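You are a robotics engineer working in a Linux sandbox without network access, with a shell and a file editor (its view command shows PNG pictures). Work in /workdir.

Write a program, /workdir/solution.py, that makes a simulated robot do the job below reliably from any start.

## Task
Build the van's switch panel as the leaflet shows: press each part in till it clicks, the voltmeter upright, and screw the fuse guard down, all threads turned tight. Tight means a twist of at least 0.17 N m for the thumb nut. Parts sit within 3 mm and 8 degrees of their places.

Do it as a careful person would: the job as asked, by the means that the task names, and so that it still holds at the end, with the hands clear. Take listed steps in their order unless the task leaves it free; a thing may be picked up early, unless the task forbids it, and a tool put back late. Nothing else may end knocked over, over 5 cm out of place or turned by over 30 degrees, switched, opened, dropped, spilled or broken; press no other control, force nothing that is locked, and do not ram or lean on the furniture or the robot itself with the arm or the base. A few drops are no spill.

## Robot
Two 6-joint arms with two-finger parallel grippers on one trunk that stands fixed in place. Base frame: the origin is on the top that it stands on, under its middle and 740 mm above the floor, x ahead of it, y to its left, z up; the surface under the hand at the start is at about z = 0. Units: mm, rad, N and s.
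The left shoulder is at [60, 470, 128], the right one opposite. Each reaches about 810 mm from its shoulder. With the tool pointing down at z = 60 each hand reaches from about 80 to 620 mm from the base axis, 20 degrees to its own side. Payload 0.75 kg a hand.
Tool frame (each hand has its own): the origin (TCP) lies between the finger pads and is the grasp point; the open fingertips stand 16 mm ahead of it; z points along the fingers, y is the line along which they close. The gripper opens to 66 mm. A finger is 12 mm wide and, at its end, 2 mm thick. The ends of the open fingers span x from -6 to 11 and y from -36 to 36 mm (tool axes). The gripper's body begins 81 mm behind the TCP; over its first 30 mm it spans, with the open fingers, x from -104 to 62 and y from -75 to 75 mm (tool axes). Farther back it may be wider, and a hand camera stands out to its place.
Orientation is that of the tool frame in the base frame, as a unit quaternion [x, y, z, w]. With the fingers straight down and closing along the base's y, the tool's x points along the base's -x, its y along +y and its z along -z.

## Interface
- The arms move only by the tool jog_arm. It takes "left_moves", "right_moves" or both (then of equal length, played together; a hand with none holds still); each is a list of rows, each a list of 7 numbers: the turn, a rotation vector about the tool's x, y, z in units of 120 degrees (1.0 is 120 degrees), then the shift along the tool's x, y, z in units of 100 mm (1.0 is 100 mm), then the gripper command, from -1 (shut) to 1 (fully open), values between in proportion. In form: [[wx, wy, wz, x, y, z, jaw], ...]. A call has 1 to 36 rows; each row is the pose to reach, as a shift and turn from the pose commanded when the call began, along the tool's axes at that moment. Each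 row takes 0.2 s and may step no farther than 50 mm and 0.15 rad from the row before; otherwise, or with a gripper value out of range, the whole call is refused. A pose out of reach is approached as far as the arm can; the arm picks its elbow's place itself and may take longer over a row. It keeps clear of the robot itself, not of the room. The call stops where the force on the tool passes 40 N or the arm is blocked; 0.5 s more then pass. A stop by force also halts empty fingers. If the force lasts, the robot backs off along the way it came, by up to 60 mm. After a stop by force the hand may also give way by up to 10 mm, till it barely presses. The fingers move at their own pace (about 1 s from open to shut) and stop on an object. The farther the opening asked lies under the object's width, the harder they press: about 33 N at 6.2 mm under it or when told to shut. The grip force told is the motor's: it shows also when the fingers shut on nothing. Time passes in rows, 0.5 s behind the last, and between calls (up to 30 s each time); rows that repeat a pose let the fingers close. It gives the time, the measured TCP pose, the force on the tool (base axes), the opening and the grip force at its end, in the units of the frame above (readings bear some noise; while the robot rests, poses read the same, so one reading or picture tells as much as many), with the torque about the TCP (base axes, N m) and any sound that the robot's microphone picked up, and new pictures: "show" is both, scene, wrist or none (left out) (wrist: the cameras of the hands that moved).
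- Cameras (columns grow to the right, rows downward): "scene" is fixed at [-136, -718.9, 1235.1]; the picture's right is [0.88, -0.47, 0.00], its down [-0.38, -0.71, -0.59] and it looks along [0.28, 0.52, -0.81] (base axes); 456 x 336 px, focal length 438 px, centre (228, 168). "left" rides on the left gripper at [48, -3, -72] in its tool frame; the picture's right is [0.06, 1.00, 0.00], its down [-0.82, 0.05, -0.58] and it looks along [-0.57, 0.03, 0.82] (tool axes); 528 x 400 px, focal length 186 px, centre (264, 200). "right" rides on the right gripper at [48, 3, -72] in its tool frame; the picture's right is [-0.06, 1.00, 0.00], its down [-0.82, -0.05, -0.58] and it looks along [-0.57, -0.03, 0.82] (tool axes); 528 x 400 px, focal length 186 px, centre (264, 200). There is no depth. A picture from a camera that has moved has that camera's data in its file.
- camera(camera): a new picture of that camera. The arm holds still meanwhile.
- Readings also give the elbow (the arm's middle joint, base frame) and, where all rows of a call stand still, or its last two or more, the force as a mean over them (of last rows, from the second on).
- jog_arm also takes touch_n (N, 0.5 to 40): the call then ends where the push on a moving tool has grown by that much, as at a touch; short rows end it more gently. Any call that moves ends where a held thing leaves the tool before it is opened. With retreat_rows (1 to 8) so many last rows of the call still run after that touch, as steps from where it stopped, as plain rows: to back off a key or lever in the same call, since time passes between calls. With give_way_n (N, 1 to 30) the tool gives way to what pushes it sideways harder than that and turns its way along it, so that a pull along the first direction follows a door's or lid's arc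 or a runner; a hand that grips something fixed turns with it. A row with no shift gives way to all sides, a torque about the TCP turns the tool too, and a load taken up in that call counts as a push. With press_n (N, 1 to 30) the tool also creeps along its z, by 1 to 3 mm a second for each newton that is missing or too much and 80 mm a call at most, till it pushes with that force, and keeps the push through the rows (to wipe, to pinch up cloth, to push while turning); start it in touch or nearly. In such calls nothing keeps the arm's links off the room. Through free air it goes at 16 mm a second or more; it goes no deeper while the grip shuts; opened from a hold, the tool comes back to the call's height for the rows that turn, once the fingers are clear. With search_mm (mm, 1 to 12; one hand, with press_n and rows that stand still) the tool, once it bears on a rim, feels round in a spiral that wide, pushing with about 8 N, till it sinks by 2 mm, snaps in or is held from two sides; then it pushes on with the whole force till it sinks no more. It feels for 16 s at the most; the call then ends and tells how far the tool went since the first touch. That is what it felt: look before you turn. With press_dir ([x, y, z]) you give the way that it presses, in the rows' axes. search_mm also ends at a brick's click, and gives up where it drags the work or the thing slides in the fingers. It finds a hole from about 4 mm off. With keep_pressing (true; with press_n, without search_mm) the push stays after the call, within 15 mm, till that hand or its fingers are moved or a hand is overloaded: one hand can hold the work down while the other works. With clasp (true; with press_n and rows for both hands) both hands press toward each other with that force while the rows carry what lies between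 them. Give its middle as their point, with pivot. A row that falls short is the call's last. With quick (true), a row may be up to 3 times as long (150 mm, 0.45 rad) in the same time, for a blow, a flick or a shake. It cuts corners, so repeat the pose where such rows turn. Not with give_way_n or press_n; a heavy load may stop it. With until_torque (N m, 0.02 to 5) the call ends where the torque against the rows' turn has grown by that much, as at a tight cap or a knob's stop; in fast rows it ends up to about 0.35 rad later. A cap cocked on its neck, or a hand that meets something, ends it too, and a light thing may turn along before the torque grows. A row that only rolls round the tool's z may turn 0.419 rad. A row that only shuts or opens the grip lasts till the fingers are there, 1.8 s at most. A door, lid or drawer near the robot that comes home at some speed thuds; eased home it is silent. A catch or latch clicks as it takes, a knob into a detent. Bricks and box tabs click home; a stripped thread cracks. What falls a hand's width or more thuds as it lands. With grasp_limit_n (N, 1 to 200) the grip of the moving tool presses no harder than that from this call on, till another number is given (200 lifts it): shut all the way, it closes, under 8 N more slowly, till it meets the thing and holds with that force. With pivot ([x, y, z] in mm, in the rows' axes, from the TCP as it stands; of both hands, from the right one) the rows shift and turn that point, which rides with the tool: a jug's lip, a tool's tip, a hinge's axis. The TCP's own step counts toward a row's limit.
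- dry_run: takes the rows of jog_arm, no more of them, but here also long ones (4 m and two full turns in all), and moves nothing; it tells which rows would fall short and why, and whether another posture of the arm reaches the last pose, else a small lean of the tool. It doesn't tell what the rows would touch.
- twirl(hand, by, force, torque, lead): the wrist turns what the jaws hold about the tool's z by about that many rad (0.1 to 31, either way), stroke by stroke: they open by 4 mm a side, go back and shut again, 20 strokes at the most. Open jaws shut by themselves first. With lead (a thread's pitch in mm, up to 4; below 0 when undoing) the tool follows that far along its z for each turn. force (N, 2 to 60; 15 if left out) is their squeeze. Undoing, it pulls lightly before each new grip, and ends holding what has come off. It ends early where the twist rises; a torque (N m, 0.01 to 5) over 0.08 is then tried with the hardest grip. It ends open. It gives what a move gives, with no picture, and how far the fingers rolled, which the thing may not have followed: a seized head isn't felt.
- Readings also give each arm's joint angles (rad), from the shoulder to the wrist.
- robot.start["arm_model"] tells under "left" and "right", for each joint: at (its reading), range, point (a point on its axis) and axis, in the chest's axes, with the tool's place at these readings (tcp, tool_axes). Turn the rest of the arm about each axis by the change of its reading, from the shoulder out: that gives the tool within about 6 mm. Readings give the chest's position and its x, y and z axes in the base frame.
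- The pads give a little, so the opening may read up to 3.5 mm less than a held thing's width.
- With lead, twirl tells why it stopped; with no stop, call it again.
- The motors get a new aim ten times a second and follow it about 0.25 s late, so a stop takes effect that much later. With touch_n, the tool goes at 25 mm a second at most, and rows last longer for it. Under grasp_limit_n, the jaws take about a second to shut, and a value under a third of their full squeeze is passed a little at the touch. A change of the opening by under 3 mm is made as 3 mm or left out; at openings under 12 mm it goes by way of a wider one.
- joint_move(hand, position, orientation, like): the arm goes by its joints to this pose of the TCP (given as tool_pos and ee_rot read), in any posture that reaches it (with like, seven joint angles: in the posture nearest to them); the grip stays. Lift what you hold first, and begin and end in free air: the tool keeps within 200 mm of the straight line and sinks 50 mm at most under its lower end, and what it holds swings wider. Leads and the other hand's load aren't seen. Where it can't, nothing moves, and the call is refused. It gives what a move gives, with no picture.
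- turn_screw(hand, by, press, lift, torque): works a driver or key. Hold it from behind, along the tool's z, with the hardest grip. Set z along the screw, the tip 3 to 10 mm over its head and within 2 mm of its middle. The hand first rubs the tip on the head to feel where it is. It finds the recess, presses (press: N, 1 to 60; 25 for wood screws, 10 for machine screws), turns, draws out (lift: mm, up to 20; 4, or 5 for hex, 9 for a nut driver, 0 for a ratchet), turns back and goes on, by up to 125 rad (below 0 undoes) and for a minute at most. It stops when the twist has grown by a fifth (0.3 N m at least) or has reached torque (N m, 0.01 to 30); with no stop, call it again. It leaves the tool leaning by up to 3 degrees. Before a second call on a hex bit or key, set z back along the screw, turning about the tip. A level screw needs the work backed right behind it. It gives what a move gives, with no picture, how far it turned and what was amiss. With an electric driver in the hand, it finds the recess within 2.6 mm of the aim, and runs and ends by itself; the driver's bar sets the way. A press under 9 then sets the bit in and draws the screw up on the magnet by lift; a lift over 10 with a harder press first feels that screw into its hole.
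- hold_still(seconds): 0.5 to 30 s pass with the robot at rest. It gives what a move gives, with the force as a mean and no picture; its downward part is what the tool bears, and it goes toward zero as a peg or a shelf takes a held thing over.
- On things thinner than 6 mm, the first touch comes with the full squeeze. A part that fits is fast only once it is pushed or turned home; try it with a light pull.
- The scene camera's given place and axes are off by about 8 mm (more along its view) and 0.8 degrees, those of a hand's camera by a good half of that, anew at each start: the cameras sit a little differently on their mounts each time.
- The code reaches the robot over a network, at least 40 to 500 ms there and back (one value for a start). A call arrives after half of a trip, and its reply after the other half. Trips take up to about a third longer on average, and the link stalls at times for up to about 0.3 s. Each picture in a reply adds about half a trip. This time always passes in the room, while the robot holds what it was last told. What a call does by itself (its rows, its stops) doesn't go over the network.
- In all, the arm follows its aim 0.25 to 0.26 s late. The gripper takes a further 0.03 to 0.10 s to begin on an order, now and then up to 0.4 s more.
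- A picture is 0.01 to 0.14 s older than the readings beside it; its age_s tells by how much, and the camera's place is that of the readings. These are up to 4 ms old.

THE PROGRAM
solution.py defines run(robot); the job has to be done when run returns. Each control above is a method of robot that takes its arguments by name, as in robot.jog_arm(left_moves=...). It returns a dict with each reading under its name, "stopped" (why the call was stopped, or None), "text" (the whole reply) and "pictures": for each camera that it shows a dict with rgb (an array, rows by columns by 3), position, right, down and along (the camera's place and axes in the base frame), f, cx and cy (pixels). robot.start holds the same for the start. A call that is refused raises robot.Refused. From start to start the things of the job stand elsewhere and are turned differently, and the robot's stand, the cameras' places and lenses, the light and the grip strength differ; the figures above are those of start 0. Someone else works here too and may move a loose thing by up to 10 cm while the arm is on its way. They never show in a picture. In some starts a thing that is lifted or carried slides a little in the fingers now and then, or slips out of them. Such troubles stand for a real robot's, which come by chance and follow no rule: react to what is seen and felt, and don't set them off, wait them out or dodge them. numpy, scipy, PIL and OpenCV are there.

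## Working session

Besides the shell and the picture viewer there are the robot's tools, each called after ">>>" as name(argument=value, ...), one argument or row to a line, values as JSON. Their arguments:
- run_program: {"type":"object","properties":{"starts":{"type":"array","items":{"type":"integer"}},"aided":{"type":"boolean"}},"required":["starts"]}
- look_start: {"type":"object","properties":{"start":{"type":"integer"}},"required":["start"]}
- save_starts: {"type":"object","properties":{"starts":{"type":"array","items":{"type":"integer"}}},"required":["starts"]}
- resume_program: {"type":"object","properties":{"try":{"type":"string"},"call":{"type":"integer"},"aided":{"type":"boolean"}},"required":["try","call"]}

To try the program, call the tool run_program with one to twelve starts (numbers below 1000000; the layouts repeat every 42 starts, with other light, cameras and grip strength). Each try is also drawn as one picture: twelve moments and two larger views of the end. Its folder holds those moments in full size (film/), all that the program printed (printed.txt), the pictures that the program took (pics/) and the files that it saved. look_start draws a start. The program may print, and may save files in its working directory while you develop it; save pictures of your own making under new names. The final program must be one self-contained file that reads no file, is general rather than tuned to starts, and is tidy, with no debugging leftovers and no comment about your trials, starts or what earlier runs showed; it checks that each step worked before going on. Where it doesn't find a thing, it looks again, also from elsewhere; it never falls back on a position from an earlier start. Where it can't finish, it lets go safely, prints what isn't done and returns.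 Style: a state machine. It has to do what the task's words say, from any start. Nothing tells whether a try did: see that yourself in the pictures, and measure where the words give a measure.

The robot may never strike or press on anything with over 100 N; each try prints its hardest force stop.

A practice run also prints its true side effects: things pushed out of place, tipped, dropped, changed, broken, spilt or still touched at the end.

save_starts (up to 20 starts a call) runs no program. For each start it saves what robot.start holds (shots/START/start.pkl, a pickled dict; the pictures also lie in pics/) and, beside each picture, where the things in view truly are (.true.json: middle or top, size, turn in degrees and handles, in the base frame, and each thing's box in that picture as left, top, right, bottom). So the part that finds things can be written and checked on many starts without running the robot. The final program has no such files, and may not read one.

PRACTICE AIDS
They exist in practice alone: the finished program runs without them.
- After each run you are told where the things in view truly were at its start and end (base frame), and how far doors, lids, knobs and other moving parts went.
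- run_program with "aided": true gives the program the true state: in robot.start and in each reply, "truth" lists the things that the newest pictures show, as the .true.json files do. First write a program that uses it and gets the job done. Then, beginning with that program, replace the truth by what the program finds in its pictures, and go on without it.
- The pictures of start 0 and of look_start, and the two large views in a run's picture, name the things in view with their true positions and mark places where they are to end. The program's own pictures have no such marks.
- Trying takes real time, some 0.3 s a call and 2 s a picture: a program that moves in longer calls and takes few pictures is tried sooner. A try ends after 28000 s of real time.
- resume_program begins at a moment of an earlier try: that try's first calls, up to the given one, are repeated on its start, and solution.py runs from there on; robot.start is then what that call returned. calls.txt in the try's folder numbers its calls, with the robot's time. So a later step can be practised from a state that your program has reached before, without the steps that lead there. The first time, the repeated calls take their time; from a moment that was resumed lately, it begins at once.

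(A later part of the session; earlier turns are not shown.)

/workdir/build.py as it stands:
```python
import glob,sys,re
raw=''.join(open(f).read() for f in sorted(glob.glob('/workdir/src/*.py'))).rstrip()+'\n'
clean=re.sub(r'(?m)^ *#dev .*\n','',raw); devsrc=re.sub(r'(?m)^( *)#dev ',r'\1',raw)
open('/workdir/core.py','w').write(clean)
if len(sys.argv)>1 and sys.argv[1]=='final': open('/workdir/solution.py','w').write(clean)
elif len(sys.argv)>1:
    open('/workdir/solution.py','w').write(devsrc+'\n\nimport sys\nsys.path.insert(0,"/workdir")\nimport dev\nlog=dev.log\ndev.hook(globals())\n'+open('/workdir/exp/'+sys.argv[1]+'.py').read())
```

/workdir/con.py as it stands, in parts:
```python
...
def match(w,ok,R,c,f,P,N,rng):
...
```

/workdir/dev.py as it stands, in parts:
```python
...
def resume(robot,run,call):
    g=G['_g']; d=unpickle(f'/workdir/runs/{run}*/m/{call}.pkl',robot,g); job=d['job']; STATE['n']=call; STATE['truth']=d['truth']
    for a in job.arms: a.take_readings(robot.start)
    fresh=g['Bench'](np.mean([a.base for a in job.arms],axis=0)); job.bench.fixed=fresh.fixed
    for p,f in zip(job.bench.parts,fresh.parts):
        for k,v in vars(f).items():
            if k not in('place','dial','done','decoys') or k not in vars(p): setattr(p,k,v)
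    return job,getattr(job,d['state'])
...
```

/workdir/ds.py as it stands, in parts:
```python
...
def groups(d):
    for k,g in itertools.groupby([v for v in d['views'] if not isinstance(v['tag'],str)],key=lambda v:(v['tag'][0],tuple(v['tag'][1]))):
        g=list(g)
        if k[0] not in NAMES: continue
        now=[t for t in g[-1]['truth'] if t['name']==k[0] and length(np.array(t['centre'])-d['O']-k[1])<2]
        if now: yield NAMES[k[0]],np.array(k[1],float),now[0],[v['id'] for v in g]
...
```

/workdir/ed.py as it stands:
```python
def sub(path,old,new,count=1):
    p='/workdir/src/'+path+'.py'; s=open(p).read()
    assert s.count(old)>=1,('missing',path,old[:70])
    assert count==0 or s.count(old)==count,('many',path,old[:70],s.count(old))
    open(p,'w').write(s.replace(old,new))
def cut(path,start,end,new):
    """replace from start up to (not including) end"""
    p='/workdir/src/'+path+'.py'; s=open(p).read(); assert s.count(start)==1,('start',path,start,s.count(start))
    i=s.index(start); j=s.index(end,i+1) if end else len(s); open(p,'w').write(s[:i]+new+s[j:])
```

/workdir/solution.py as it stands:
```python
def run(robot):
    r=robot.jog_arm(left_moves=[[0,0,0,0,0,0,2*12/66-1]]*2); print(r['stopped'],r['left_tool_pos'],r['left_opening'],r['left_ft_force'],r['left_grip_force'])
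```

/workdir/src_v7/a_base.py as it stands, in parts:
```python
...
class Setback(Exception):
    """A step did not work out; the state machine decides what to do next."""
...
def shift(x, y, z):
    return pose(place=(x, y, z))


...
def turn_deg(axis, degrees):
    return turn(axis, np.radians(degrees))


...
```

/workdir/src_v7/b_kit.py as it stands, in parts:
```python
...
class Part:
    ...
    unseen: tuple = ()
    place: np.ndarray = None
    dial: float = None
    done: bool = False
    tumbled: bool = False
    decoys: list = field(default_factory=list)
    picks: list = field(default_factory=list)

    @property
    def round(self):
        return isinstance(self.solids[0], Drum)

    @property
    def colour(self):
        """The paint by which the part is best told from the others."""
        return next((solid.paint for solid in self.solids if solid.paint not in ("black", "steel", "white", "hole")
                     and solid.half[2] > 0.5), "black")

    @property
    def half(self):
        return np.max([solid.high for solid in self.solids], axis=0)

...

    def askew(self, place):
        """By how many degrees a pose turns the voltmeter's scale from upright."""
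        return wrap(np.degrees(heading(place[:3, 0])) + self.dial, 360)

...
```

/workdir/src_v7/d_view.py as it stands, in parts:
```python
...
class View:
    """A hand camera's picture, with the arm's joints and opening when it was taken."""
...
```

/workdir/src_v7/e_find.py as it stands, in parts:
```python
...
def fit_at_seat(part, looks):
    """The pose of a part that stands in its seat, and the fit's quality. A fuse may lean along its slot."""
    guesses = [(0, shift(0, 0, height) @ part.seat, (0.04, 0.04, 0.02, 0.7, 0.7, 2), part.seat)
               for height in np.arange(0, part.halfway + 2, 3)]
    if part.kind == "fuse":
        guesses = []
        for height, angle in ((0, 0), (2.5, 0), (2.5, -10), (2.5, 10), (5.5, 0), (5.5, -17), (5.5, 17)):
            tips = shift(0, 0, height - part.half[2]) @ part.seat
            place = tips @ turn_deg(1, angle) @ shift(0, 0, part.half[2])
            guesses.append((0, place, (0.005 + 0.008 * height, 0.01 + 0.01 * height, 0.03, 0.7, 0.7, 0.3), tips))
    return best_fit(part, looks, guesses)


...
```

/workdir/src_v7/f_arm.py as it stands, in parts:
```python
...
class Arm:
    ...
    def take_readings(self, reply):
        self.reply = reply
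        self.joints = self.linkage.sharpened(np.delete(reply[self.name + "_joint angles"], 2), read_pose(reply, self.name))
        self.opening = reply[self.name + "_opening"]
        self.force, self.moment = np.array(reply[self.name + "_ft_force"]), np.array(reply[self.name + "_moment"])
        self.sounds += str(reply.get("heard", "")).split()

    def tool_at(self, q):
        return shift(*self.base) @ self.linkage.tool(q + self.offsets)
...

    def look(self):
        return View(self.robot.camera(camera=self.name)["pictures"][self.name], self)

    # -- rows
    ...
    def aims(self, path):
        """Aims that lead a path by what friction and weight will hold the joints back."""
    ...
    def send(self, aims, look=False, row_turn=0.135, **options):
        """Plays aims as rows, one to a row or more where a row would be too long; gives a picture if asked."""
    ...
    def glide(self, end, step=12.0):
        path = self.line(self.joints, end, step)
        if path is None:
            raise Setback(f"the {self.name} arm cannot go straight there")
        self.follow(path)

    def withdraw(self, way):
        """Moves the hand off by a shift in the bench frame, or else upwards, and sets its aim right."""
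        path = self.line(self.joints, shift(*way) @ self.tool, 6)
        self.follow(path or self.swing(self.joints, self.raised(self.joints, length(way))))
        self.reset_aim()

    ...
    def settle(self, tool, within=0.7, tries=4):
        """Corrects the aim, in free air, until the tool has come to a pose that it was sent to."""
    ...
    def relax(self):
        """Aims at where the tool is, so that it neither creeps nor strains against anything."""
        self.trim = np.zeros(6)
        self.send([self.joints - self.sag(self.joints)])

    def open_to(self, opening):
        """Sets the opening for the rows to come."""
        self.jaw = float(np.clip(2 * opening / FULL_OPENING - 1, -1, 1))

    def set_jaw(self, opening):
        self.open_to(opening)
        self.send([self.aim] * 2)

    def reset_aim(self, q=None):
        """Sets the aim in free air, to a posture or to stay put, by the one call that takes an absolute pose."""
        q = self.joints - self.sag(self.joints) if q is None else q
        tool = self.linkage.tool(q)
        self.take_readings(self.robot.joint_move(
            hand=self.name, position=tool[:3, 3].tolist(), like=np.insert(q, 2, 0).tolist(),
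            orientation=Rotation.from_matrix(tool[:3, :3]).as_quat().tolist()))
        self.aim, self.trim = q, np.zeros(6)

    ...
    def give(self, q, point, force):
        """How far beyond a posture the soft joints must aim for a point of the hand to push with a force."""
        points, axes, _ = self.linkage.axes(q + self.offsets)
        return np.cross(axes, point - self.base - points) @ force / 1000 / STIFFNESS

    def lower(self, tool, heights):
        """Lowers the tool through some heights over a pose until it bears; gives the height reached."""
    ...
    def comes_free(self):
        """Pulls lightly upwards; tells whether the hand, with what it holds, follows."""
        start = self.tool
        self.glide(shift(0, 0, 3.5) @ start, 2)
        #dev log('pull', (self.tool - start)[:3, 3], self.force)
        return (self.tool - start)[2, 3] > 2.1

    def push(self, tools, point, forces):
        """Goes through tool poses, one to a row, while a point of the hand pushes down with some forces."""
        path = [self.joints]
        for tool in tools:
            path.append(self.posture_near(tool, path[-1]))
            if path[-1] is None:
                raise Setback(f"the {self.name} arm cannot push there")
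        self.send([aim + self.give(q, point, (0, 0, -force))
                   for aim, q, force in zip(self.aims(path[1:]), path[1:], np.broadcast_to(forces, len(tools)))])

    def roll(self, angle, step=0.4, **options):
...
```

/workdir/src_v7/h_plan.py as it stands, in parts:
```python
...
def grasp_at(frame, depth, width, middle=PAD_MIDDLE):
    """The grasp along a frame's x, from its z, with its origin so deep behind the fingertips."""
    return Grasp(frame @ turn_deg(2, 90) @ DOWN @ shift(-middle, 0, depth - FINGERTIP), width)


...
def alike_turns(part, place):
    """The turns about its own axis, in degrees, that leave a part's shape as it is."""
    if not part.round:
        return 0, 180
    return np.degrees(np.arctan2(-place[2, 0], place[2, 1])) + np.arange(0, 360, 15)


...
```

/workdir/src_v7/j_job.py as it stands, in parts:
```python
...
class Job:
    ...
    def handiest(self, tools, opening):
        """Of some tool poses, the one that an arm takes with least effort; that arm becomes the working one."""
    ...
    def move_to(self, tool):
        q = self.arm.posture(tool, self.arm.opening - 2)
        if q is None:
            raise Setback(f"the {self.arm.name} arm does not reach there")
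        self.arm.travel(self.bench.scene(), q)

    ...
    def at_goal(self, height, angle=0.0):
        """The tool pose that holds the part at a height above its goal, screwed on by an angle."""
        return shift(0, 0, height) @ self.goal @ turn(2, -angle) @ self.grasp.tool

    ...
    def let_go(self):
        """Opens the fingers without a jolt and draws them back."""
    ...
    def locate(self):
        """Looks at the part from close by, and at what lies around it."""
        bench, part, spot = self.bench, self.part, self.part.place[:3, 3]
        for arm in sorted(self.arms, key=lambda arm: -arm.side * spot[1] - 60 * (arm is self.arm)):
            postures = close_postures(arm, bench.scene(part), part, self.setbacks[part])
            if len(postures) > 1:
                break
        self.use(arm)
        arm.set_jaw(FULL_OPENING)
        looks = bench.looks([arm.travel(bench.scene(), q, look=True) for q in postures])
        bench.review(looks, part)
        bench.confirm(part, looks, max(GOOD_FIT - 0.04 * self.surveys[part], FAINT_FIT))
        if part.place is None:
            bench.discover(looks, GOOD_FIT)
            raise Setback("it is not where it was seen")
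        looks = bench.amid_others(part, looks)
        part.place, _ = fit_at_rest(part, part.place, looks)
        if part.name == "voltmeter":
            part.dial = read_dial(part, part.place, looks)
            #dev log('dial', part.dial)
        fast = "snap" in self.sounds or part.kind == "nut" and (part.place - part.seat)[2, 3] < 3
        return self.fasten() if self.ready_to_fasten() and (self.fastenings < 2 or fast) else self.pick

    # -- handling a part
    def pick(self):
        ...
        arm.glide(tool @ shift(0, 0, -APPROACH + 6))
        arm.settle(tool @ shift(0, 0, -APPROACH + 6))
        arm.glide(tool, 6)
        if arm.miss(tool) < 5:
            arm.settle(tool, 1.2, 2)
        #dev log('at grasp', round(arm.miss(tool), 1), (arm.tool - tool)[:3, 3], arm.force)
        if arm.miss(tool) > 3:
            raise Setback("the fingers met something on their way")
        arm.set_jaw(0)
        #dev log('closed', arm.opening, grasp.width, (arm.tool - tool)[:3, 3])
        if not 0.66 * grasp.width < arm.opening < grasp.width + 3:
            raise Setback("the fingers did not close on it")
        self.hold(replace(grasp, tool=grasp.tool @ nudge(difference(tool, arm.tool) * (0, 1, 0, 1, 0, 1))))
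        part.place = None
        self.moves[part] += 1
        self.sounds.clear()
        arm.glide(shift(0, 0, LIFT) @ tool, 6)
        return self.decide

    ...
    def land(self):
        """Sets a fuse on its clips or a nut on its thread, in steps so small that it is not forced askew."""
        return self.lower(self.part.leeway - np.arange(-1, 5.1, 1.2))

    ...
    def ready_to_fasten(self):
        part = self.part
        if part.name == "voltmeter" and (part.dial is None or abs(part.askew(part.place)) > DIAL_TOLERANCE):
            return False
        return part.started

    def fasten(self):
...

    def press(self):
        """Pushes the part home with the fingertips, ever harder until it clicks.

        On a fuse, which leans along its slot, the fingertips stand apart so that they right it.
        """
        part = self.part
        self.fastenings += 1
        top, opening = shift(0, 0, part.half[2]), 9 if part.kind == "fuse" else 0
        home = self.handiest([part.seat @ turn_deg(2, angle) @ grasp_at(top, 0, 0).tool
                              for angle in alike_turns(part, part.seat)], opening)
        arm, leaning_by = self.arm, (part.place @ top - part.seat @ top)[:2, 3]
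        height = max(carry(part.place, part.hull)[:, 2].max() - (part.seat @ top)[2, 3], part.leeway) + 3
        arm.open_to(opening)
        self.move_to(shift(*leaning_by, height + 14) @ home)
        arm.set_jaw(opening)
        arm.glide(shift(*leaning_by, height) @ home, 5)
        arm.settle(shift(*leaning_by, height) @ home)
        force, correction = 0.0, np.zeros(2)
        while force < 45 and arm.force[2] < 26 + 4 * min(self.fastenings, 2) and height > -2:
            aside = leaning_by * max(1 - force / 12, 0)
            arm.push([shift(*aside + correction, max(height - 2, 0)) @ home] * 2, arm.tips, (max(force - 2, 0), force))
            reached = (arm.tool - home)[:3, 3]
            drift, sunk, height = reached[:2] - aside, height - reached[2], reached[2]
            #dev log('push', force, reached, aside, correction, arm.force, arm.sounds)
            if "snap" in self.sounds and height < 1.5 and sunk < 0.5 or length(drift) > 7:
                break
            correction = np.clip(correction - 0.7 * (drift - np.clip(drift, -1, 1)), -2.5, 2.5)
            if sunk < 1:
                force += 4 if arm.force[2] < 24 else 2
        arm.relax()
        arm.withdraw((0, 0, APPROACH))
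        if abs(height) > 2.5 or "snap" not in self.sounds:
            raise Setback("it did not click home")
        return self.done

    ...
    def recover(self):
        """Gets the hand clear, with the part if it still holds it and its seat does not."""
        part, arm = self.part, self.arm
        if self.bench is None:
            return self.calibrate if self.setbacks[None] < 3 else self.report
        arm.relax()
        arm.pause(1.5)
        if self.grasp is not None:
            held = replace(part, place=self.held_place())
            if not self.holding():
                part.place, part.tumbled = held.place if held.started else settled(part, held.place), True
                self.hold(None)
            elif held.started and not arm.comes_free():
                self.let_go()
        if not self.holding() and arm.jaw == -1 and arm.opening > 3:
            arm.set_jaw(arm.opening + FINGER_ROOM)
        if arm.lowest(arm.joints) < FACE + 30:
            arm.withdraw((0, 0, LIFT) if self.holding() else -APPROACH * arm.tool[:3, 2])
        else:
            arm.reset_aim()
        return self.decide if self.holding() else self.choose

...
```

```bash
cd /workdir && grep -n "== press" runs/030_start48/log.txt runs/030_start51/log.txt runs/030_start55/log.txt runs/030_start47/log.txt | cut -c1-90; python3 - <<'E'
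from ed import *
sub('src/f_arm.py','''    def push(self, tools, point, forces):
        """Goes through tool poses, one to a row, while a point of the hand pushes down with some forces."""
''','''    def push(self, tools, point, down, left=0):
        """Goes through tool poses, one to a row, while a point of the hand pushes down and left with some forces."""
''')
sub('src/f_arm.py','''        self.send([aim + self.give(q, point, (0, 0, -force))
                   for aim, q, force in zip(self.aims(path[1:]), path[1:], np.broadcast_to(forces, len(tools)))])
''','''        forces = np.transpose(np.broadcast_arrays(np.zeros(len(tools)), left, np.negative(down)))
        self.send([aim + self.give(q, point, force) for aim, q, force in zip(self.aims(path[1:]), path[1:], forces)])
''')
E
cat > exp/rk.py <<'E'
import os
RUN,CALL=open('/workdir/exp/rk.txt').read().split()
def run(robot):
    robot=dev.Rec(robot); job,state=dev.resume(robot,RUN,int(CALL)); self=job; part=job.part
    top, opening = shift(0, 0, part.half[2]), 9
    home = self.handiest([part.seat @ turn_deg(2, angle) @ grasp_at(top, 0, 0).tool for angle in alike_turns(part, part.seat)], opening)
    arm=self.arm; height=8
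    arm.open_to(opening); self.move_to(shift(0,0,height+14)@home); arm.set_jaw(opening)
    arm.glide(shift(0,0,height)@home,5); arm.settle(shift(0,0,height)@home)
    height=arm.lower(home,[6,4.5,3,1.5])
    for f,s in [(4,0),(8,0),(8,4),(8,-4),(8,7),(8,-7),(8,0),(14,0),(14,7),(14,-7),(14,11),(14,-11),(14,0),(20,0),(24,0)]:
        arm.push([shift(0,0,max(height-2,0))@home]*3,arm.tips,f,s); height=(arm.tool-home)[2,3]
        print(f,s,(arm.tool-home)[:3,3].round(1),arm.force,arm.sounds)
        if arm.sounds: break
    arm.relax(); arm.withdraw((0,0,30))
E
echo "030_start48 172" > exp/rk.txt; python3 build.py rk
```

```text
runs/030_start48/log.txt:56:== press [orange fuse] call 98 t 377.7 cpu 72 view 55
runs/030_start48/log.txt:86:== press [red fuse] call 149 t 461.8 cpu 75 view 62
runs/030_start48/log.txt:101:== press [red fuse] call 172 t 505.3 cpu 77 view 65
runs/030_start48/log.txt:134:== press [red fuse] call 230 t 590.6 cpu 81 view 72
runs/030_start48/log.txt:151:== press [red fuse] call 257 t 635.8 cpu 83 view 75
runs/030_start48/log.txt:184:== press [red fuse] call 314 t 728.0 cpu 86 view 82
runs/030_start48/log.txt:230:== press [brown fuse] call 392 t 889.0 cpu 108 view 96
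runs/030_start48/log.txt:273:== press [blue fuse] call 467 t 1064.3 cpu 130 view 109
runs/030_start51/log.txt:40:== press [orange fuse] call 81 t 332.2 cpu 58 view 47
runs/030_start51/log.txt:57:== press [orange fuse] call 109 t 386.4 cpu 60 view 50
runs/030_start51/log.txt:197:== press [orange fuse] call 331 t 934.4 cpu 105 view 102
runs/030_start55/log.txt:40:== press [orange fuse] call 77 t 337.0 cpu 57 view 47
runs/030_start55/log.txt:71:== press [red fuse] call 132 t 451.6 cpu 60 view 55
runs/030_start55/log.txt:116:== press [brown fuse] call 207 t 644.7 cpu 81 view 68
runs/030_start55/log.txt:132:== press [brown fuse] call 232 t 698.3 cpu 82 view 71
runs/030_start55/log.txt:180:== press [blue fuse] call 310 t 902.1 cpu 104 view 85
runs/030_start47/log.txt:54:== press [orange fuse] call 105 t 395.2 cpu 77 view 53
runs/030_start47/log.txt:99:== press [red fuse] call 178 t 573.1 cpu 99 view 67
runs/030_start47/log.txt:141:== press [brown fuse] call 256 t 756.2 cpu 122 view 80
runs/030_start47/log.txt:157:== press [brown fuse] call 281 t 816.1 cpu 124 view 83
runs/030_start47/log.txt:201:== press [blue fuse] call 357 t 985.8 cpu 146 view 97Traceback (most recent call last):
  File "<stdin>", line 2, in <module>
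  File "/workdir/ed.py", line 2, in sub
    p='/workdir/src/'+path+'.py'; s=open(p).read()
                                    ~~~~^^^
FileNotFoundError: [Errno 2] No such file or directory: '/workdir/src/src/f_arm.py.py'
```

>>> resume_program(
  try="030_start48",
  call=172,
  aided=true,
)

```text
start 48: the program crashed; ended at 520 s after 11 calls; force stops 0; side effects: sp fuse2 is still touched; picture: runs/035_start48/film.png
truly, at the start (base frame, mm): fuse guard middle [296.0, -264.0, 18.0], turned -2.0 degrees; rocker module middle [185.0, 229.0, 19.0], turned -171.0 degrees; rocker module middle [436.0, 382.0, 21.0], turned -113.0 degrees; rocker module middle [197.0, 124.0, 21.0], turned -11.0 degrees; rocker module middle [414.0, 315.0, 21.0], turned -165.0 degrees; blade fuse middle [206.0, 341.0, 12.0], turned -166.0 degrees; blade fuse middle [272.0, 245.0, 12.0], turned -104.0 degrees; blade fuse middle [211.0, 381.0, 12.0], turned -165.0 degrees; blade fuse middle [206.0, 301.0, 12.0], turned 23.0 degrees; voltmeter middle [505.0, -298.0, 16.0], turned -98.0 degrees; charging module middle [224.0, -435.0, 26.0], turned -176.0 degrees; outlet module middle [325.0, -483.0, 16.0], turned -144.0 degrees; dimmer knob middle [200.0, -77.0, 17.0], turned -79.0 degrees; thumb nut middle [465.0, -382.0, 16.0], turned 117.0 degrees; thumb nut middle [362.0, -376.0, 16.0], turned -34.0 degrees; switch console middle [340.0, -20.0, 45.0], turned -90.0 degrees
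truly, at the end (base frame, mm): fuse guard middle [296.0, -264.0, 18.0], turned -2.0 degrees; rocker module middle [185.0, 229.0, 19.0], turned -171.0 degrees; rocker module middle [436.0, 382.0, 21.0], turned -113.0 degrees; rocker module middle [197.0, 123.0, 21.0], turned -11.0 degrees; rocker module middle [415.0, 315.0, 21.0], turned -165.0 degrees; blade fuse middle [294.0, 88.0, 56.0], turned 90.0 degrees; blade fuse middle [294.0, 49.0, 59.0], turned 93.0 degrees; blade fuse middle [211.0, 381.0, 12.0], turned -165.0 degrees; blade fuse middle [206.0, 301.0, 12.0], turned 23.0 degrees; voltmeter middle [505.0, -298.0, 16.0], turned -98.0 degrees; charging module middle [224.0, -435.0, 26.0], turned -176.0 degrees; outlet module middle [325.0, -483.0, 16.0], turned -144.0 degrees; dimmer knob middle [200.0, -77.0, 17.0], turned -79.0 degrees; thumb nut middle [465.0, -382.0, 16.0], turned 117.0 degrees; thumb nut middle [362.0, -376.0, 16.0], turned -34.0 degrees; switch console middle [340.0, -20.0, 45.0], turned -90.0 degrees
Traceback (most recent call last):
  File "solution.py", line 2483, in run
    arm.push([shift(0,0,max(height-2,0))@home]*3,arm.tips,f,s); height=(arm.tool-home)[2,3]
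    ~~~~~~~~^^^^^^^^^^^^^^^^^^^^^^^^^^^^^^^^^^^^^^^^^^^^^^^^^^
TypeError: Arm.push() takes 4 positional arguments but 5 were given
```

```bash
cd /workdir; python3 - <<'E'
from ed import *
sub('f_arm','''    def push(self, tools, point, forces):
        """Goes through tool poses, one to a row, while a point of the hand pushes down with some forces."""
''','''    def push(self, tools, point, down, left=0):
        """Goes through tool poses, one to a row, while a point of the hand pushes down and left with some forces."""
''')
sub('f_arm','''        self.send([aim + self.give(q, point, (0, 0, -force))
                   for aim, q, force in zip(self.aims(path[1:]), path[1:], np.broadcast_to(forces, len(tools)))])
''','''        forces = np.transpose(np.broadcast_arrays(np.zeros(len(tools)), left, np.negative(down)))
        self.send([aim + self.give(q, point, force) for aim, q, force in zip(self.aims(path[1:]), path[1:], forces)])
''')
E
python3 build.py rk && grep -c "down, left=0" solution.py
```

```text
1
```

>>> resume_program(
  try="030_start48",
  call=172,
  aided=true,
)

```text
start 48: the program ran to its end; ended at 535 s after 23 calls; force stops 0; side effects: none; picture: runs/036_start48/film.png
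truly, at the start (base frame, mm): fuse guard middle [296.0, -264.0, 18.0], turned -2.0 degrees; rocker module middle [185.0, 229.0, 19.0], turned -171.0 degrees; rocker module middle [436.0, 382.0, 21.0], turned -113.0 degrees; rocker module middle [197.0, 124.0, 21.0], turned -11.0 degrees; rocker module middle [414.0, 315.0, 21.0], turned -165.0 degrees; blade fuse middle [206.0, 341.0, 12.0], turned -166.0 degrees; blade fuse middle [272.0, 245.0, 12.0], turned -104.0 degrees; blade fuse middle [211.0, 381.0, 12.0], turned -165.0 degrees; blade fuse middle [206.0, 301.0, 12.0], turned 23.0 degrees; voltmeter middle [505.0, -298.0, 16.0], turned -98.0 degrees; charging module middle [224.0, -435.0, 26.0], turned -176.0 degrees; outlet module middle [325.0, -483.0, 16.0], turned -144.0 degrees; dimmer knob middle [200.0, -77.0, 17.0], turned -79.0 degrees; thumb nut middle [465.0, -382.0, 16.0], turned 117.0 degrees; thumb nut middle [362.0, -376.0, 16.0], turned -34.0 degrees; switch console middle [340.0, -20.0, 45.0], turned -90.0 degrees
truly, at the end (base frame, mm): fuse guard middle [296.0, -264.0, 18.0], turned -2.0 degrees; rocker module middle [185.0, 229.0, 19.0], turned -171.0 degrees; rocker module middle [436.0, 382.0, 21.0], turned -113.0 degrees; rocker module middle [197.0, 123.0, 21.0], turned -11.0 degrees; rocker module middle [415.0, 315.0, 21.0], turned -165.0 degrees; blade fuse middle [294.0, 88.0, 56.0], turned 90.0 degrees; blade fuse middle [294.0, 49.0, 56.0], turned 91.0 degrees; blade fuse middle [211.0, 380.0, 12.0], turned -165.0 degrees; blade fuse middle [206.0, 301.0, 12.0], turned 23.0 degrees; voltmeter middle [505.0, -298.0, 16.0], turned -98.0 degrees; charging module middle [224.0, -435.0, 26.0], turned -176.0 degrees; outlet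 module middle [325.0, -483.0, 16.0], turned -144.0 degrees; dimmer knob middle [200.0, -77.0, 17.0], turned -79.0 degrees; thumb nut middle [465.0, -382.0, 16.0], turned 117.0 degrees; thumb nut middle [362.0, -376.0, 16.0], turned -34.0 degrees; switch console middle [340.0, -20.0, 45.0], turned -90.0 degrees
4 0 [-0.1 -0.   3.1] [-0.6 -1.2  5.5] []
8 0 [-0.2  0.1  3. ] [-0.6  0.4 14.7] []
8 4 [-0.2  0.2  3. ] [-1.  -0.8 10.6] []
8 -4 [ 0.1 -0.4  3.1] [-4.   8.6 12.4] []
8 7 [-0.1 -0.3  3. ] [-1.  -3.2 13.6] []
8 -7 [ 0.1 -1.   2.9] [-1.7  7.9 14.3] []
8 0 [-0.  -0.5  2.8] [-2.2  3.7 11.8] []
14 0 [ 0.1 -0.6  2.8] [-2.2  3.2 17.7] []
14 7 [-0.  -0.4  3. ] [ 1.9 -6.1 21.9] []
14 -7 [ 0.  -1.4  2.7] [-2.3 10.  23.8] []
14 11 [-0.3 -0.5  0.2] [  3.4 -11.1  20. ] ['snap']
```

```bash
cd /workdir && echo "030_start51 109" > exp/rk.txt
```

```text
(no output)
```

>>> resume_program(
  try="030_start51",
  call=109,
  aided=true,
)

```text
start 51: the program ran to its end; ended at 419 s after 22 calls; force stops 0; side effects: none; picture: runs/037_start51/film.png
truly, at the start (base frame, mm): fuse guard middle [456.0, -403.0, 18.0], turned 106.0 degrees; rocker module middle [376.0, 308.0, 21.0], turned 3.0 degrees; rocker module middle [297.0, 343.0, 21.0], turned -22.0 degrees; rocker module middle [394.0, 399.0, 21.0], turned -106.0 degrees; rocker module middle [251.0, 194.0, 21.0], turned -138.0 degrees; blade fuse middle [253.0, 290.0, 12.0], turned -118.0 degrees; blade fuse middle [234.0, 364.0, 12.0], turned 60.0 degrees; blade fuse middle [347.0, 405.0, 12.0], turned -16.0 degrees; voltmeter middle [379.0, -290.0, 26.0], turned -114.0 degrees; charging module middle [221.0, -422.0, 26.0], turned 53.0 degrees; outlet module middle [206.0, -258.0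, 26.0], turned -18.0 degrees; dimmer knob middle [206.0, -85.0, 17.0], turned 21.0 degrees; thumb nut middle [315.0, -262.0, 16.0], turned 171.0 degrees; thumb nut middle [351.0, -434.0, 16.0], turned -166.0 degrees; switch console middle [340.0, -20.0, 45.0], turned -90.0 degrees; switch kit board middle [330.0, -20.0, 11.0], turned -90.0 degrees
truly, at the end (base frame, mm): fuse guard middle [456.0, -403.0, 18.0], turned 106.0 degrees; rocker module middle [376.0, 308.0, 21.0], turned 3.0 degrees; rocker module middle [297.0, 343.0, 21.0], turned -22.0 degrees; rocker module middle [394.0, 399.0, 21.0], turned -106.0 degrees; rocker module middle [251.0, 194.0, 21.0], turned -138.0 degrees; blade fuse middle [294.0, 88.0, 56.0], turned 90.0 degrees; blade fuse middle [347.0, 405.0, 12.0], turned -16.0 degrees; voltmeter middle [379.0, -290.0, 26.0], turned -114.0 degrees; charging module middle [221.0, -422.0, 26.0], turned 53.0 degrees; outlet module middle [206.0, -258.0, 26.0], turned -18.0 degrees; dimmer knob middle [206.0, -85.0, 17.0], turned 21.0 degrees; thumb nut middle [315.0, -262.0, 16.0], turned 171.0 degrees; thumb nut middle [351.0, -434.0, 16.0], turned -166.0 degrees; switch console middle [340.0, -20.0, 45.0], turned -90.0 degrees; switch kit board middle [330.0, -20.0, 11.0], turned -90.0 degrees; switch panel leaflet middle [592.0, 11.0, 133.0], turned -89.0 degrees
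truly, parts that move: label printer cover turns from 0 (shut) to 110 (open) degrees: -0 at the start, -0 to -0 on the way, -0 at the end
4 0 [0.2 0.1 2.5] [-1.   1.1 13.2] []
8 0 [ 0.1 -0.   2.3] [-0.7  1.5 15.1] []
8 4 [0.  0.3 2.2] [-0.2 -2.1 16.1] []
8 -4 [ 0.3 -0.6  2.3] [-3.6 10.6 13.2] []
8 7 [-0.4  0.4  2.3] [ 0.9 -6.  16.3] []
8 -7 [ 0.3 -1.8  2.5] [-1.9  7.6 18.3] []
8 0 [ 0.  -1.8  2.5] [-0.1  1.5 16.3] []
14 0 [-0.2 -1.6 -0. ] [ 1.9 -3.1 16.9] ['snap']
```

```bash
cd /workdir && echo "030_start48 257" > exp/rk.txt
```

```text
(no output)
```

>>> resume_program(
  try="030_start48",
  call=257,
  aided=true,
)

```text
start 48: the program ran to its end; ended at 662 s after 20 calls; force stops 0; side effects: none; picture: runs/038_start48/film.png
truly, at the start (base frame, mm): fuse guard middle [296.0, -264.0, 18.0], turned -2.0 degrees; rocker module middle [185.0, 229.0, 19.0], turned -171.0 degrees; rocker module middle [436.0, 382.0, 21.0], turned -113.0 degrees; rocker module middle [197.0, 124.0, 21.0], turned -11.0 degrees; rocker module middle [414.0, 315.0, 21.0], turned -165.0 degrees; blade fuse middle [206.0, 341.0, 12.0], turned -166.0 degrees; blade fuse middle [272.0, 245.0, 12.0], turned -104.0 degrees; blade fuse middle [211.0, 381.0, 12.0], turned -165.0 degrees; blade fuse middle [206.0, 301.0, 12.0], turned 23.0 degrees; voltmeter middle [505.0, -298.0, 16.0], turned -98.0 degrees; charging module middle [224.0, -435.0, 26.0], turned -176.0 degrees; outlet module middle [325.0, -483.0, 16.0], turned -144.0 degrees; dimmer knob middle [200.0, -77.0, 17.0], turned -79.0 degrees; thumb nut middle [465.0, -382.0, 16.0], turned 117.0 degrees; thumb nut middle [362.0, -376.0, 16.0], turned -34.0 degrees; switch console middle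 [340.0, -20.0, 45.0], turned -90.0 degrees
truly, at the end (base frame, mm): fuse guard middle [296.0, -264.0, 18.0], turned -2.0 degrees; rocker module middle [185.0, 228.0, 19.0], turned -171.0 degrees; rocker module middle [436.0, 382.0, 21.0], turned -113.0 degrees; rocker module middle [197.0, 123.0, 21.0], turned -11.0 degrees; rocker module middle [415.0, 314.0, 21.0], turned -165.0 degrees; blade fuse middle [293.0, 89.0, 56.0], turned 90.0 degrees; blade fuse middle [294.0, 49.0, 57.0], turned 90.0 degrees; blade fuse middle [211.0, 380.0, 12.0], turned -165.0 degrees; blade fuse middle [206.0, 300.0, 12.0], turned 23.0 degrees; voltmeter middle [505.0, -298.0, 16.0], turned -98.0 degrees; charging module middle [224.0, -435.0, 26.0], turned -176.0 degrees; outlet module middle [325.0, -483.0, 16.0], turned -144.0 degrees; dimmer knob middle [200.0, -77.0, 17.0], turned -79.0 degrees; thumb nut middle [465.0, -382.0, 16.0], turned 117.0 degrees; thumb nut middle [362.0, -376.0, 16.0], turned -34.0 degrees; switch console middle [339.0, -19.0, 45.0], turned -90.0 degrees
4 0 [-0.2  0.5  3. ] [-1.1  1.5  9.6] []
8 0 [-0.2  0.2  3. ] [-2.8  4.  12.7] []
8 4 [-0.3  0.5  3. ] [ 0.3 -4.1 15. ] []
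8 -4 [-0.  0.  3.] [-4.5  9.9 13.8] []
8 7 [-0.3  1.9  3.2] [ 1.2 -5.3 17.2] []
8 -7 [ 0.9 -0.6  1.8] [-3.3  9.9 14.3] ['snap']
```

```bash
cd /workdir; grep -c "down, left=0" src/f_arm.py; cat > solution.py <<'E'
def run(robot):
    r=robot.jog_arm(left_moves=[[0,0,0,0,0,0,2*18/66-1]]*2); print(r['stopped'],r['left_tool_pos'],r['left_opening'],r['left_ft_force'],r['left_grip_force'])
    r=robot.jog_arm(left_moves=[[0,0,0,0,0,0,-1]]*2); print(r['stopped'],r['left_tool_pos'],r['left_opening'],r['left_ft_force'],r['left_grip_force'])
E
```

```text
1
```

>>> resume_program(
  try="030_start56",
  call=271,
  aided=true,
)

```text
start 56: the program ran to its end; ended at 756 s after 2 calls; force stops 0; side effects: sp fuse4 is still touched; picture: runs/039_start56/film.png
truly, at the start (base frame, mm): fuse guard middle [405.0, -330.0, 18.0], turned -88.0 degrees; rocker module middle [184.0, 281.0, 19.0], turned 172.0 degrees; rocker module middle [432.0, 401.0, 21.0], turned -15.0 degrees; rocker module middle [299.0, 381.0, 21.0], turned -148.0 degrees; rocker module middle [435.0, 249.0, 21.0], turned -136.0 degrees; blade fuse middle [376.0, 242.0, 12.0], turned 109.0 degrees; blade fuse middle [236.0, 176.0, 12.0], turned 3.0 degrees; blade fuse middle [231.0, 402.0, 12.0], turned -25.0 degrees; blade fuse middle [238.0, 133.0, 12.0], turned 77.0 degrees; voltmeter middle [287.0, -271.0, 26.0], turned 31.0 degrees; charging module middle [321.0, -344.0, 26.0], turned 25.0 degrees; outlet module middle [330.0, -406.0, 26.0], turned 11.0 degrees; dimmer knob middle [181.0, -288.0, 13.0], turned -163.0 degrees; thumb nut middle [459.0, -338.0, 16.0], turned 141.0 degrees; thumb nut middle [231.0, -111.0, 16.0], turned -58.0 degrees; switch console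 middle [340.0, -20.0, 45.0], turned -90.0 degrees
truly, at the end (base frame, mm): fuse guard middle [405.0, -330.0, 18.0], turned -88.0 degrees; rocker module middle [183.0, 281.0, 17.0], turned -180.0 degrees; rocker module middle [432.0, 401.0, 21.0], turned -15.0 degrees; rocker module middle [299.0, 381.0, 21.0], turned -148.0 degrees; rocker module middle [435.0, 249.0, 21.0], turned -136.0 degrees; blade fuse middle [238.0, 131.0, 12.0], turned 78.0 degrees; voltmeter middle [287.0, -271.0, 26.0], turned 31.0 degrees; charging module middle [321.0, -344.0, 26.0], turned 25.0 degrees; outlet module middle [330.0, -406.0, 26.0], turned 11.0 degrees; dimmer knob middle [181.0, -288.0, 13.0], turned -163.0 degrees; thumb nut middle [459.0, -338.0, 16.0], turned 141.0 degrees; thumb nut middle [231.0, -111.0, 16.0], turned -58.0 degrees; switch kit board middle [330.0, -20.0, 11.0], turned -90.0 degrees; switch console middle [340.0, -20.0, 45.0], turned -90.0 degrees; switch panel leaflet middle [600.0, -32.0, 133.0], turned -90.0 degrees; orange t-shirt middle [398.0, -757.0, 32.0], its own corners (two of the hem, then the upper outer ends) [[337.0, -761.0, 2.0], [390.0, -755.0, 1.0], [431.0, -858.0, 1.0], [347.0, -682.0, 1.0]], the middle of its top edge [481.0, -766.0, 3.0], 18% lying open
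stopped in row 2 (left hand): the held thing left the tool; the commanded pose is now the measured one [237.3, 127.7, 29.0] 17.9 [-0.2, 0.1, 0.9] 29.6
None [237.3, 127.7, 29.0] 17.9 [0.1, -0.2, -0.3] 29.5
```

```bash
cd /workdir && cat > solution.py <<'E'
def run(robot):
    r=robot.jog_arm(left_moves=[[0,0,0,0,0,0,-1]]*2,grasp_limit_n=7); print(r['t'],r['stopped'],r['left_tool_pos'],r['left_opening'],r['left_ft_force'],r['left_grip_force'])
    r=robot.jog_arm(left_moves=[[0,0,0,0,0,0,-1]]*2,grasp_limit_n=200); print(r['t'],r['stopped'],r['left_tool_pos'],r['left_opening'],r['left_ft_force'],r['left_grip_force'])
    for i in range(12):
        r=robot.jog_arm(left_moves=[[0,0,0,0,0,0,2*29/66-1]]*2)
        r=robot.jog_arm(left_moves=[[0,0,0,0,0,0,-1]]*2,grasp_limit_n=7); a=(r['t'],r['stopped'],r['left_opening'],r['left_grip_force'])
        r=robot.jog_arm(left_moves=[[0,0,0,0,0,0,-1]]*2,grasp_limit_n=200); print(*a,'|',r['stopped'],r['left_opening'],r['left_grip_force'])
E
```

```text
(no output)
```

>>> resume_program(
  try="030_start56",
  call=271,
  aided=true,
)

```text
start 56: the program ran to its end; ended at 809 s after 38 calls; force stops 0; side effects: sp fuse4 is still touched; picture: runs/040_start56/film.png
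truly, at the start (base frame, mm): fuse guard middle [405.0, -330.0, 18.0], turned -88.0 degrees; rocker module middle [184.0, 281.0, 19.0], turned 172.0 degrees; rocker module middle [432.0, 401.0, 21.0], turned -15.0 degrees; rocker module middle [299.0, 381.0, 21.0], turned -148.0 degrees; rocker module middle [435.0, 249.0, 21.0], turned -136.0 degrees; blade fuse middle [376.0, 242.0, 12.0], turned 109.0 degrees; blade fuse middle [236.0, 176.0, 12.0], turned 3.0 degrees; blade fuse middle [231.0, 402.0, 12.0], turned -25.0 degrees; blade fuse middle [238.0, 133.0, 12.0], turned 77.0 degrees; voltmeter middle [287.0, -271.0, 26.0], turned 31.0 degrees; charging module middle [321.0, -344.0, 26.0], turned 25.0 degrees; outlet module middle [330.0, -406.0, 26.0], turned 11.0 degrees; dimmer knob middle [181.0, -288.0, 13.0], turned -163.0 degrees; thumb nut middle [459.0, -338.0, 16.0], turned 141.0 degrees; thumb nut middle [231.0, -111.0, 16.0], turned -58.0 degrees; switch console middle [340.0, -20.0, 45.0], turned -90.0 degrees
truly, at the end (base frame, mm): fuse guard middle [405.0, -330.0, 18.0], turned -88.0 degrees; rocker module middle [183.0, 281.0, 17.0], turned -180.0 degrees; rocker module middle [432.0, 401.0, 21.0], turned -15.0 degrees; rocker module middle [299.0, 381.0, 21.0], turned -148.0 degrees; rocker module middle [436.0, 249.0, 21.0], turned -136.0 degrees; blade fuse middle [238.0, 128.0, 12.0], turned 78.0 degrees; voltmeter middle [287.0, -271.0, 26.0], turned 31.0 degrees; charging module middle [321.0, -344.0, 26.0], turned 25.0 degrees; outlet module middle [330.0, -406.0, 26.0], turned 11.0 degrees; dimmer knob middle [181.0, -288.0, 13.0], turned -163.0 degrees; thumb nut middle [459.0, -338.0, 16.0], turned 141.0 degrees; thumb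 nut middle [231.0, -111.0, 16.0], turned -58.0 degrees; switch kit board middle [330.0, -20.0, 11.0], turned -90.0 degrees; switch console middle [340.0, -20.0, 45.0], turned -90.0 degrees; switch panel leaflet middle [600.0, -32.0, 133.0], turned -90.0 degrees; orange t-shirt middle [398.0, -757.0, 32.0], its own corners (two of the hem, then the upper outer ends) [[337.0, -761.0, 2.0], [390.0, -755.0, 1.0], [431.0, -858.0, 1.0], [347.0, -682.0, 1.0]], the middle of its top edge [481.0, -766.0, 3.0], 18% lying open
755.2 None [236.6, 128.8, 29.0] 18.5 [0.5, 2.3, 0.4] 4.8
756.3 None [237.1, 127.9, 29.1] 17.9 [0.1, 1.1, 0.4] 28.6
759.5 None 18.5 8.0 | None 17.9 30.7
763.9 None 18.5 8.6 | None 17.9 30.2
768.1 None 18.5 5.7 | None 17.9 29.2
772.6 None 18.5 5.2 | None 17.9 29.1
776.9 None 18.5 8.7 | None 17.9 31.0
781.5 None 18.5 5.3 | None 17.9 30.6
785.7 None 18.5 5.2 | None 17.9 31.5
790.1 None 18.5 8.9 | None 17.9 30.0
795.0 None 18.5 7.9 | None 17.9 29.6
799.2 None 18.5 5.8 | None 17.9 28.6
803.5 None 18.5 7.9 | None 17.9 31.4
807.7 None 18.5 5.4 | None 17.9 29.0
```

```bash
cd /workdir && python3 - <<'E'
from ed import *
sub('f_arm','''    def look(self):
        return View(self.robot.camera(camera=self.name)["pictures"][self.name], self)
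''','''    def listen(self, reply):
        self.sounds += str(reply.get("heard", "")).split()

    def look(self):
        reply = self.robot.camera(camera=self.name)
        self.listen(reply)
        return View(reply["pictures"][self.name], self)
''')
sub('f_arm','''        self.sounds += str(reply.get("heard", "")).split()

    def tool_at''','''        self.listen(reply)

    def tool_at''')
sub('f_arm','''    def reset_aim(self, q=None):''','''    def grip(self):
        """Shuts the fingers gently, and then with their whole force."""
        self.open_to(0)
        for limit in (7, 200):
            self.send([self.aim] * 2, grasp_limit_n=limit)

    def reset_aim(self, q=None):''')
sub('b_kit','''    def askew(self, place):''','''    @property
    def sunk(self):
        """Whether the part was last seen so deep in its seat that pulling it would lift the console."""
        return self.started and (self.place - self.seat)[2, 3] < 4.2

    def askew(self, place):''')
sub('j_job','''        fast = "snap" in self.sounds or part.kind == "nut" and (part.place - part.seat)[2, 3] < 3
        return self.fasten() if self.ready_to_fasten() and (self.fastenings < 2 or fast) else self.pick
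''','''        return self.fasten() if part.sunk or self.ready_to_fasten() and self.fastenings < 2 else self.pick
''')
sub('j_job','''        arm.set_jaw(0)
        #dev log('closed\'''','''        arm.grip()
        #dev log('closed\'''')
sub('j_job','''        part.place = None
        self.moves[part] += 1
        self.sounds.clear()
''','''        if part.started and not arm.comes_free():
            self.let_go()
            raise Setback("it is caught in its seat")
        part.place = None
        self.moves[part] += 1
        self.sounds.clear()
''')
sub('j_job','''        if part.kind == "fuse":
            self.land()
        elif''','''        if part.kind == "fuse":
            arm.push([self.at_goal(self.land() - 1)] * 8, self.goal[:3, 3], np.minimum(np.arange(2, 17, 2), 14))
            #dev log('lower', -1, (arm.tool - self.at_goal(0))[:3, 3], arm.force, arm.sounds)
        elif''')
sub('j_job','''        arm.set_jaw(0)
        if abs(arm.opening - 2''','''        arm.grip()
        if abs(arm.opening - 2''')
sub('j_job','''        On a fuse, which leans along its slot, the fingertips stand apart so that they right it.
''','''        On a fuse the fingertips stand apart, so that they right it where it leans along its slot.
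        One that did not go in at first has caught on its holder's rim, and is rocked off it.
''')
sub('j_job','''            arm.push([shift(*aside + correction, max(height - 2, 0)) @ home] * 2, arm.tips, (max(force - 2, 0), force))
''','''            target = shift(*aside + correction, max(height - 2, 0)) @ home
            if part.kind == "fuse" and self.fastenings > 1 and 1.5 < height < 4.5 and 8 <= force <= 16:
                arm.push([target] * 6, arm.tips, force, np.repeat((1, -1), 3) * (3 + force / 2))
            arm.push([target] * 2, arm.tips, (max(force - 2, 0), force))
''')
sub('j_job','''        if abs(height) > 2.5 or "snap" not in self.sounds:
            raise Setback("it did not click home")
''','''        clicked, stays_flush = "snap" in self.sounds and abs(height) < 2.5, self.fastenings > 2 and abs(height) < 1.3
        if not (clicked or stays_flush):
            raise Setback("it did not click home")
''')
sub('j_job','''            elif held.started and not arm.comes_free():''','''            elif held.sunk or held.started and not arm.comes_free():''')
E
python3 build.py full; grep -n "def refit" -A32 src/e_survey.py; grep -h "^seat" runs/029*/log.txt | awk '{print $3,$4}' | head -3; python3 - <<'E'
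import re,glob,collections,numpy as np
H=collections.defaultdict(list); S=collections.Counter()
for f in glob.glob('/workdir/runs/029*/log.txt'):
    for l in open(f):
        m=re.match(r'== (\w+) \[(.*?)\]',l)
        if m: st,part=m.groups(); kind=part.split()[-1] if part else ''
        if l.startswith('seat'):
            v=[float(x) for x in re.findall(r'-?\d+\.?\d*',l.split(']')[1])]; H[kind].append(round(v[5],1))
        if l.startswith('SETBACK'): S[(kind,st,l[8:60].strip())]+=1
for k,v in H.items(): print(k,sorted(v))
for k,v in sorted(S.items()): print(v,k)
E
```

```text
92:    def refit(self, part, looks):
93-        """A part's pose near where it was last seen, and the fit's quality."""
94-        looks, spot = self.amid_others(part, looks), part.place[:3, 3]
95-        if part.kind == "guard":
96-            fits = [fit_guard(part, part.place, looks)]
97-        else:
98-            looks = nearest_looks(looks, spot)
99-            fits = [polish(part, [part.place], looks, Match(part, spot, looks, 36)), fit_near(part, spot, looks)]
100-        if length((part.place - part.seat)[:2, 3]) < 15:
101-            fits.append(fit_at_seat(part, looks))
102-        return max(fits, key=lambda fit: fit[1])
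103-
104-    def confirm(self, part, looks, least):
105-        """Corrects a part's pose by close looks; it is lost if they show nothing or another part there."""
106-        place, quality = self.refit(part, looks)
107-        #dev dev.fit('close', part, place, self.amid_others(part, looks), quality, place[:3, 3] - part.place[:3, 3], round(lean(place[:3, 2])))
108-        if quality < least:
109-            part.decoys.append(part.place[:3, 3])
110-        part.place = place if quality > least else None
111-        looks = self.amid_others(part, looks)
112-        for other in self.parts:
113-            if part.place is not None and not other.done and other.kind == part.kind != "nut" and other is not part:
114-                if judge(other, place, looks, Match(other, place[:3, 3], looks, 36))[1] > quality + 0.04:
115-                    #dev log('it is the', other.name)
116-                    part.place, other.place = other.place, place
117-                    return self.confirm(other, looks, least)
118-
119-    def review(self, looks, *besides):
120-        """Marks as lost the parts that are no longer where some looks should show them."""
121-        for part in self.loose():
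122-            spot = part.place[:3, 3]
123-            near = [look for look in nearest_looks(self.amid_others(part, looks), spot)
124-                    if length(look.view.camera[:3, 3] - spot) < 280]
q 0.23
q 0.65
q 0.71
rocker [7.8, 7.8, 8.1, 8.4, 8.4, 8.6, 8.6, 8.6, 8.9, 8.9, 8.9, 9.1, 9.2, 9.3, 9.3, 9.4, 9.6, 9.8, 9.9, 10.1, 10.2, 10.2, 10.3, 10.9, 11.0, 11.2, 11.4, 12.1, 13.3, 13.5, 14.3, 14.8, 14.9, 15.2, 15.3, 15.3, 15.4, 15.6, 15.7, 15.8, 16.1, 16.4, 16.7, 16.8, 19.5, 20.1, 20.2, 20.4]
voltmeter [0.9, 1.0, 1.1, 1.1, 1.1, 1.3, 1.3, 1.3, 1.3, 1.5, 1.7, 1.8]
charger [0.5, 0.6, 0.7, 0.7, 0.8, 0.9, 1.1, 1.1, 1.4, 1.5, 1.8, 1.9]
outlet [0.3, 0.6, 0.9, 0.9, 1.3, 1.3, 1.3, 1.3, 1.4, 1.5, 1.5, 1.5]
knob [0.4, 0.6, 0.7, 0.8, 1.1, 1.2, 1.5, 1.5, 1.6, 1.6, 1.7, 1.9]
fuse [2.3, 2.4, 2.5, 4.9, 5.0, 5.0, 5.0, 5.0, 5.0, 5.0, 5.0, 5.0, 5.1, 5.1, 5.1, 5.1, 5.1, 5.1, 5.1, 5.1, 5.1, 5.1, 5.1, 5.1, 5.1, 5.1, 5.1, 5.2, 5.2, 5.2, 5.2, 5.2, 5.2, 5.2, 5.2, 5.2, 5.2, 5.2, 5.4, 5.4, 5.4, 5.4, 5.5, 5.5]
guard [-1.4, -1.1, -0.7, -0.6, -0.3, -0.0, 0.5, 0.8, 1.6, 2.2]
1 ('charger', 'pick', 'the right arm was stopped: stopped in row 7 (right h')
1 ('fuse', 'pick', 'it does not lie as it did')
1 ('fuse', 'pick', 'the fingers did not close on it')
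4 ('fuse', 'pick', 'there is no way to grip it')
30 ('fuse', 'press', 'it did not click home')
31 ('fuse', 'press', 'the left arm was stopped: stopped in row 2 (left han')
3 ('fuse', 'press', 'the right arm was stopped: stopped in row 2 (right h')
1 ('fuse', 'put_down', 'the left arm was stopped: stopped in row 15 (left ha')
9 ('guard', 'locate', 'it is not where it was seen')
1 ('nut', 'pick', 'the left arm was stopped: stopped in row 6 (left han')
1 ('nut', 'screw', 'the thread has not taken it')
1 ('nut', 'tighten', 'the left arm was stopped: stopped in row 1 (left han')
2 ('nut', 'tighten', 'the right arm was stopped: stopped in row 1 (right h')
1 ('outlet', 'put_down', 'the right arm was stopped: stopped in row 16 (right')
1 ('rocker', 'insert', 'it has shifted in the fingers')
1 ('rocker', 'pick', 'the fingers met something on their way')
2 ('voltmeter', 'pick', 'it does not lie as it did')
```

```bash
cd /workdir && python3 - <<'E'
from ed import *
sub('j_job','''        return self.fasten() if part.sunk or self.ready_to_fasten() and self.fastenings < 2 else self.pick
''','''        fast = part.sunk and (self.fastenings > 0 or "snap" in self.sounds)
        return self.fasten() if fast or self.ready_to_fasten() and self.fastenings < 2 else self.pick
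''')
E
for f in runs/029*/log.txt; do grep -B3 "was stopped" $f | grep -v "^--" | awk -v f=$f '{a[NR]=$0} /was stopped/{ if (a[NR-1] !~ /^push/ && a[NR-1] !~ /== press/) {print f; print substr(a[NR-2],1,140); print substr(a[NR-1],1,140); print substr($0,1,200)}}'; done
```

```text
runs/029_start46/log.txt
decide 8.6 [-50.   225.    13.37] 47.963949084601815
== put_down [blue fuse] call 804 t 1717.3 cpu 205 view 161
SETBACK the left arm was stopped: stopped in row 15 (left hand): the held thing left the tool; the commanded pose is now the measured one
runs/029_start47/log.txt
at grasp 1.4 [-0.18  0.03 -1.36] [ 0.3 -0.3  1.2]
closed 23.8 25 [-0.47 -0.01 -1.54]
SETBACK the left arm was stopped: stopped in row 6 (left hand): the held thing left the tool; the commanded pose is now the measured one
runs/029_start47/log.txt
stroke None 0.06 2.73 [-0.48 -0.01 -0.38] [ 2.5  2.7 -0.3] []
stroke stopped in row 27 (right hand): the torque grew by the amount asked; the commanded pose is now the measured one -0.33 2.09 [-0.86  0.
SETBACK the right arm was stopped: stopped in row 1 (right hand): the held thing left the tool; the commanded pose is now the measured one
runs/029_start62/log.txt
at grasp 0.8 [-0.5   0.27 -0.33] [ 0.1 -0.7  0.9]
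closed 34.2 35.6 [-0.67  1.03 -0.36]
SETBACK the right arm was stopped: stopped in row 7 (right hand): the held thing left the tool; the commanded pose is now the measured one
runs/029_start62/log.txt
decide 16.9 [-195.    -40.     17.73] 7.10098208200626
== put_down [outlet] call 502 t 1233.6 cpu 171 view 129
SETBACK the right arm was stopped: stopped in row 16 (right hand): the arm was blocked; the commanded pose is now the measured one
runs/029_start69/log.txt
stroke None 0.06 2.74 [-0.36  2.3  -0.61] [-0.1  0.8  0.3] []
stroke stopped in row 28 (right hand): the torque grew by the amount asked; the commanded pose is now the measured one -0.14 2.61 [-1.02  2.
SETBACK the right arm was stopped: stopped in row 1 (right hand): the held thing left the tool; the commanded pose is now the measured one
runs/029_start77/log.txt
stroke None 0.06 -2.74 [ 0.05 -0.07 -1.01] [ 2.9 -3.4 -0.5] []
stroke stopped in row 26 (left hand): the torque grew by the amount asked; the commanded pose is now the measured one -0.29 -2.08 [ 0.47  0.
SETBACK the left arm was stopped: stopped in row 1 (left hand): the held thing left the tool; the commanded pose is now the measured one
```

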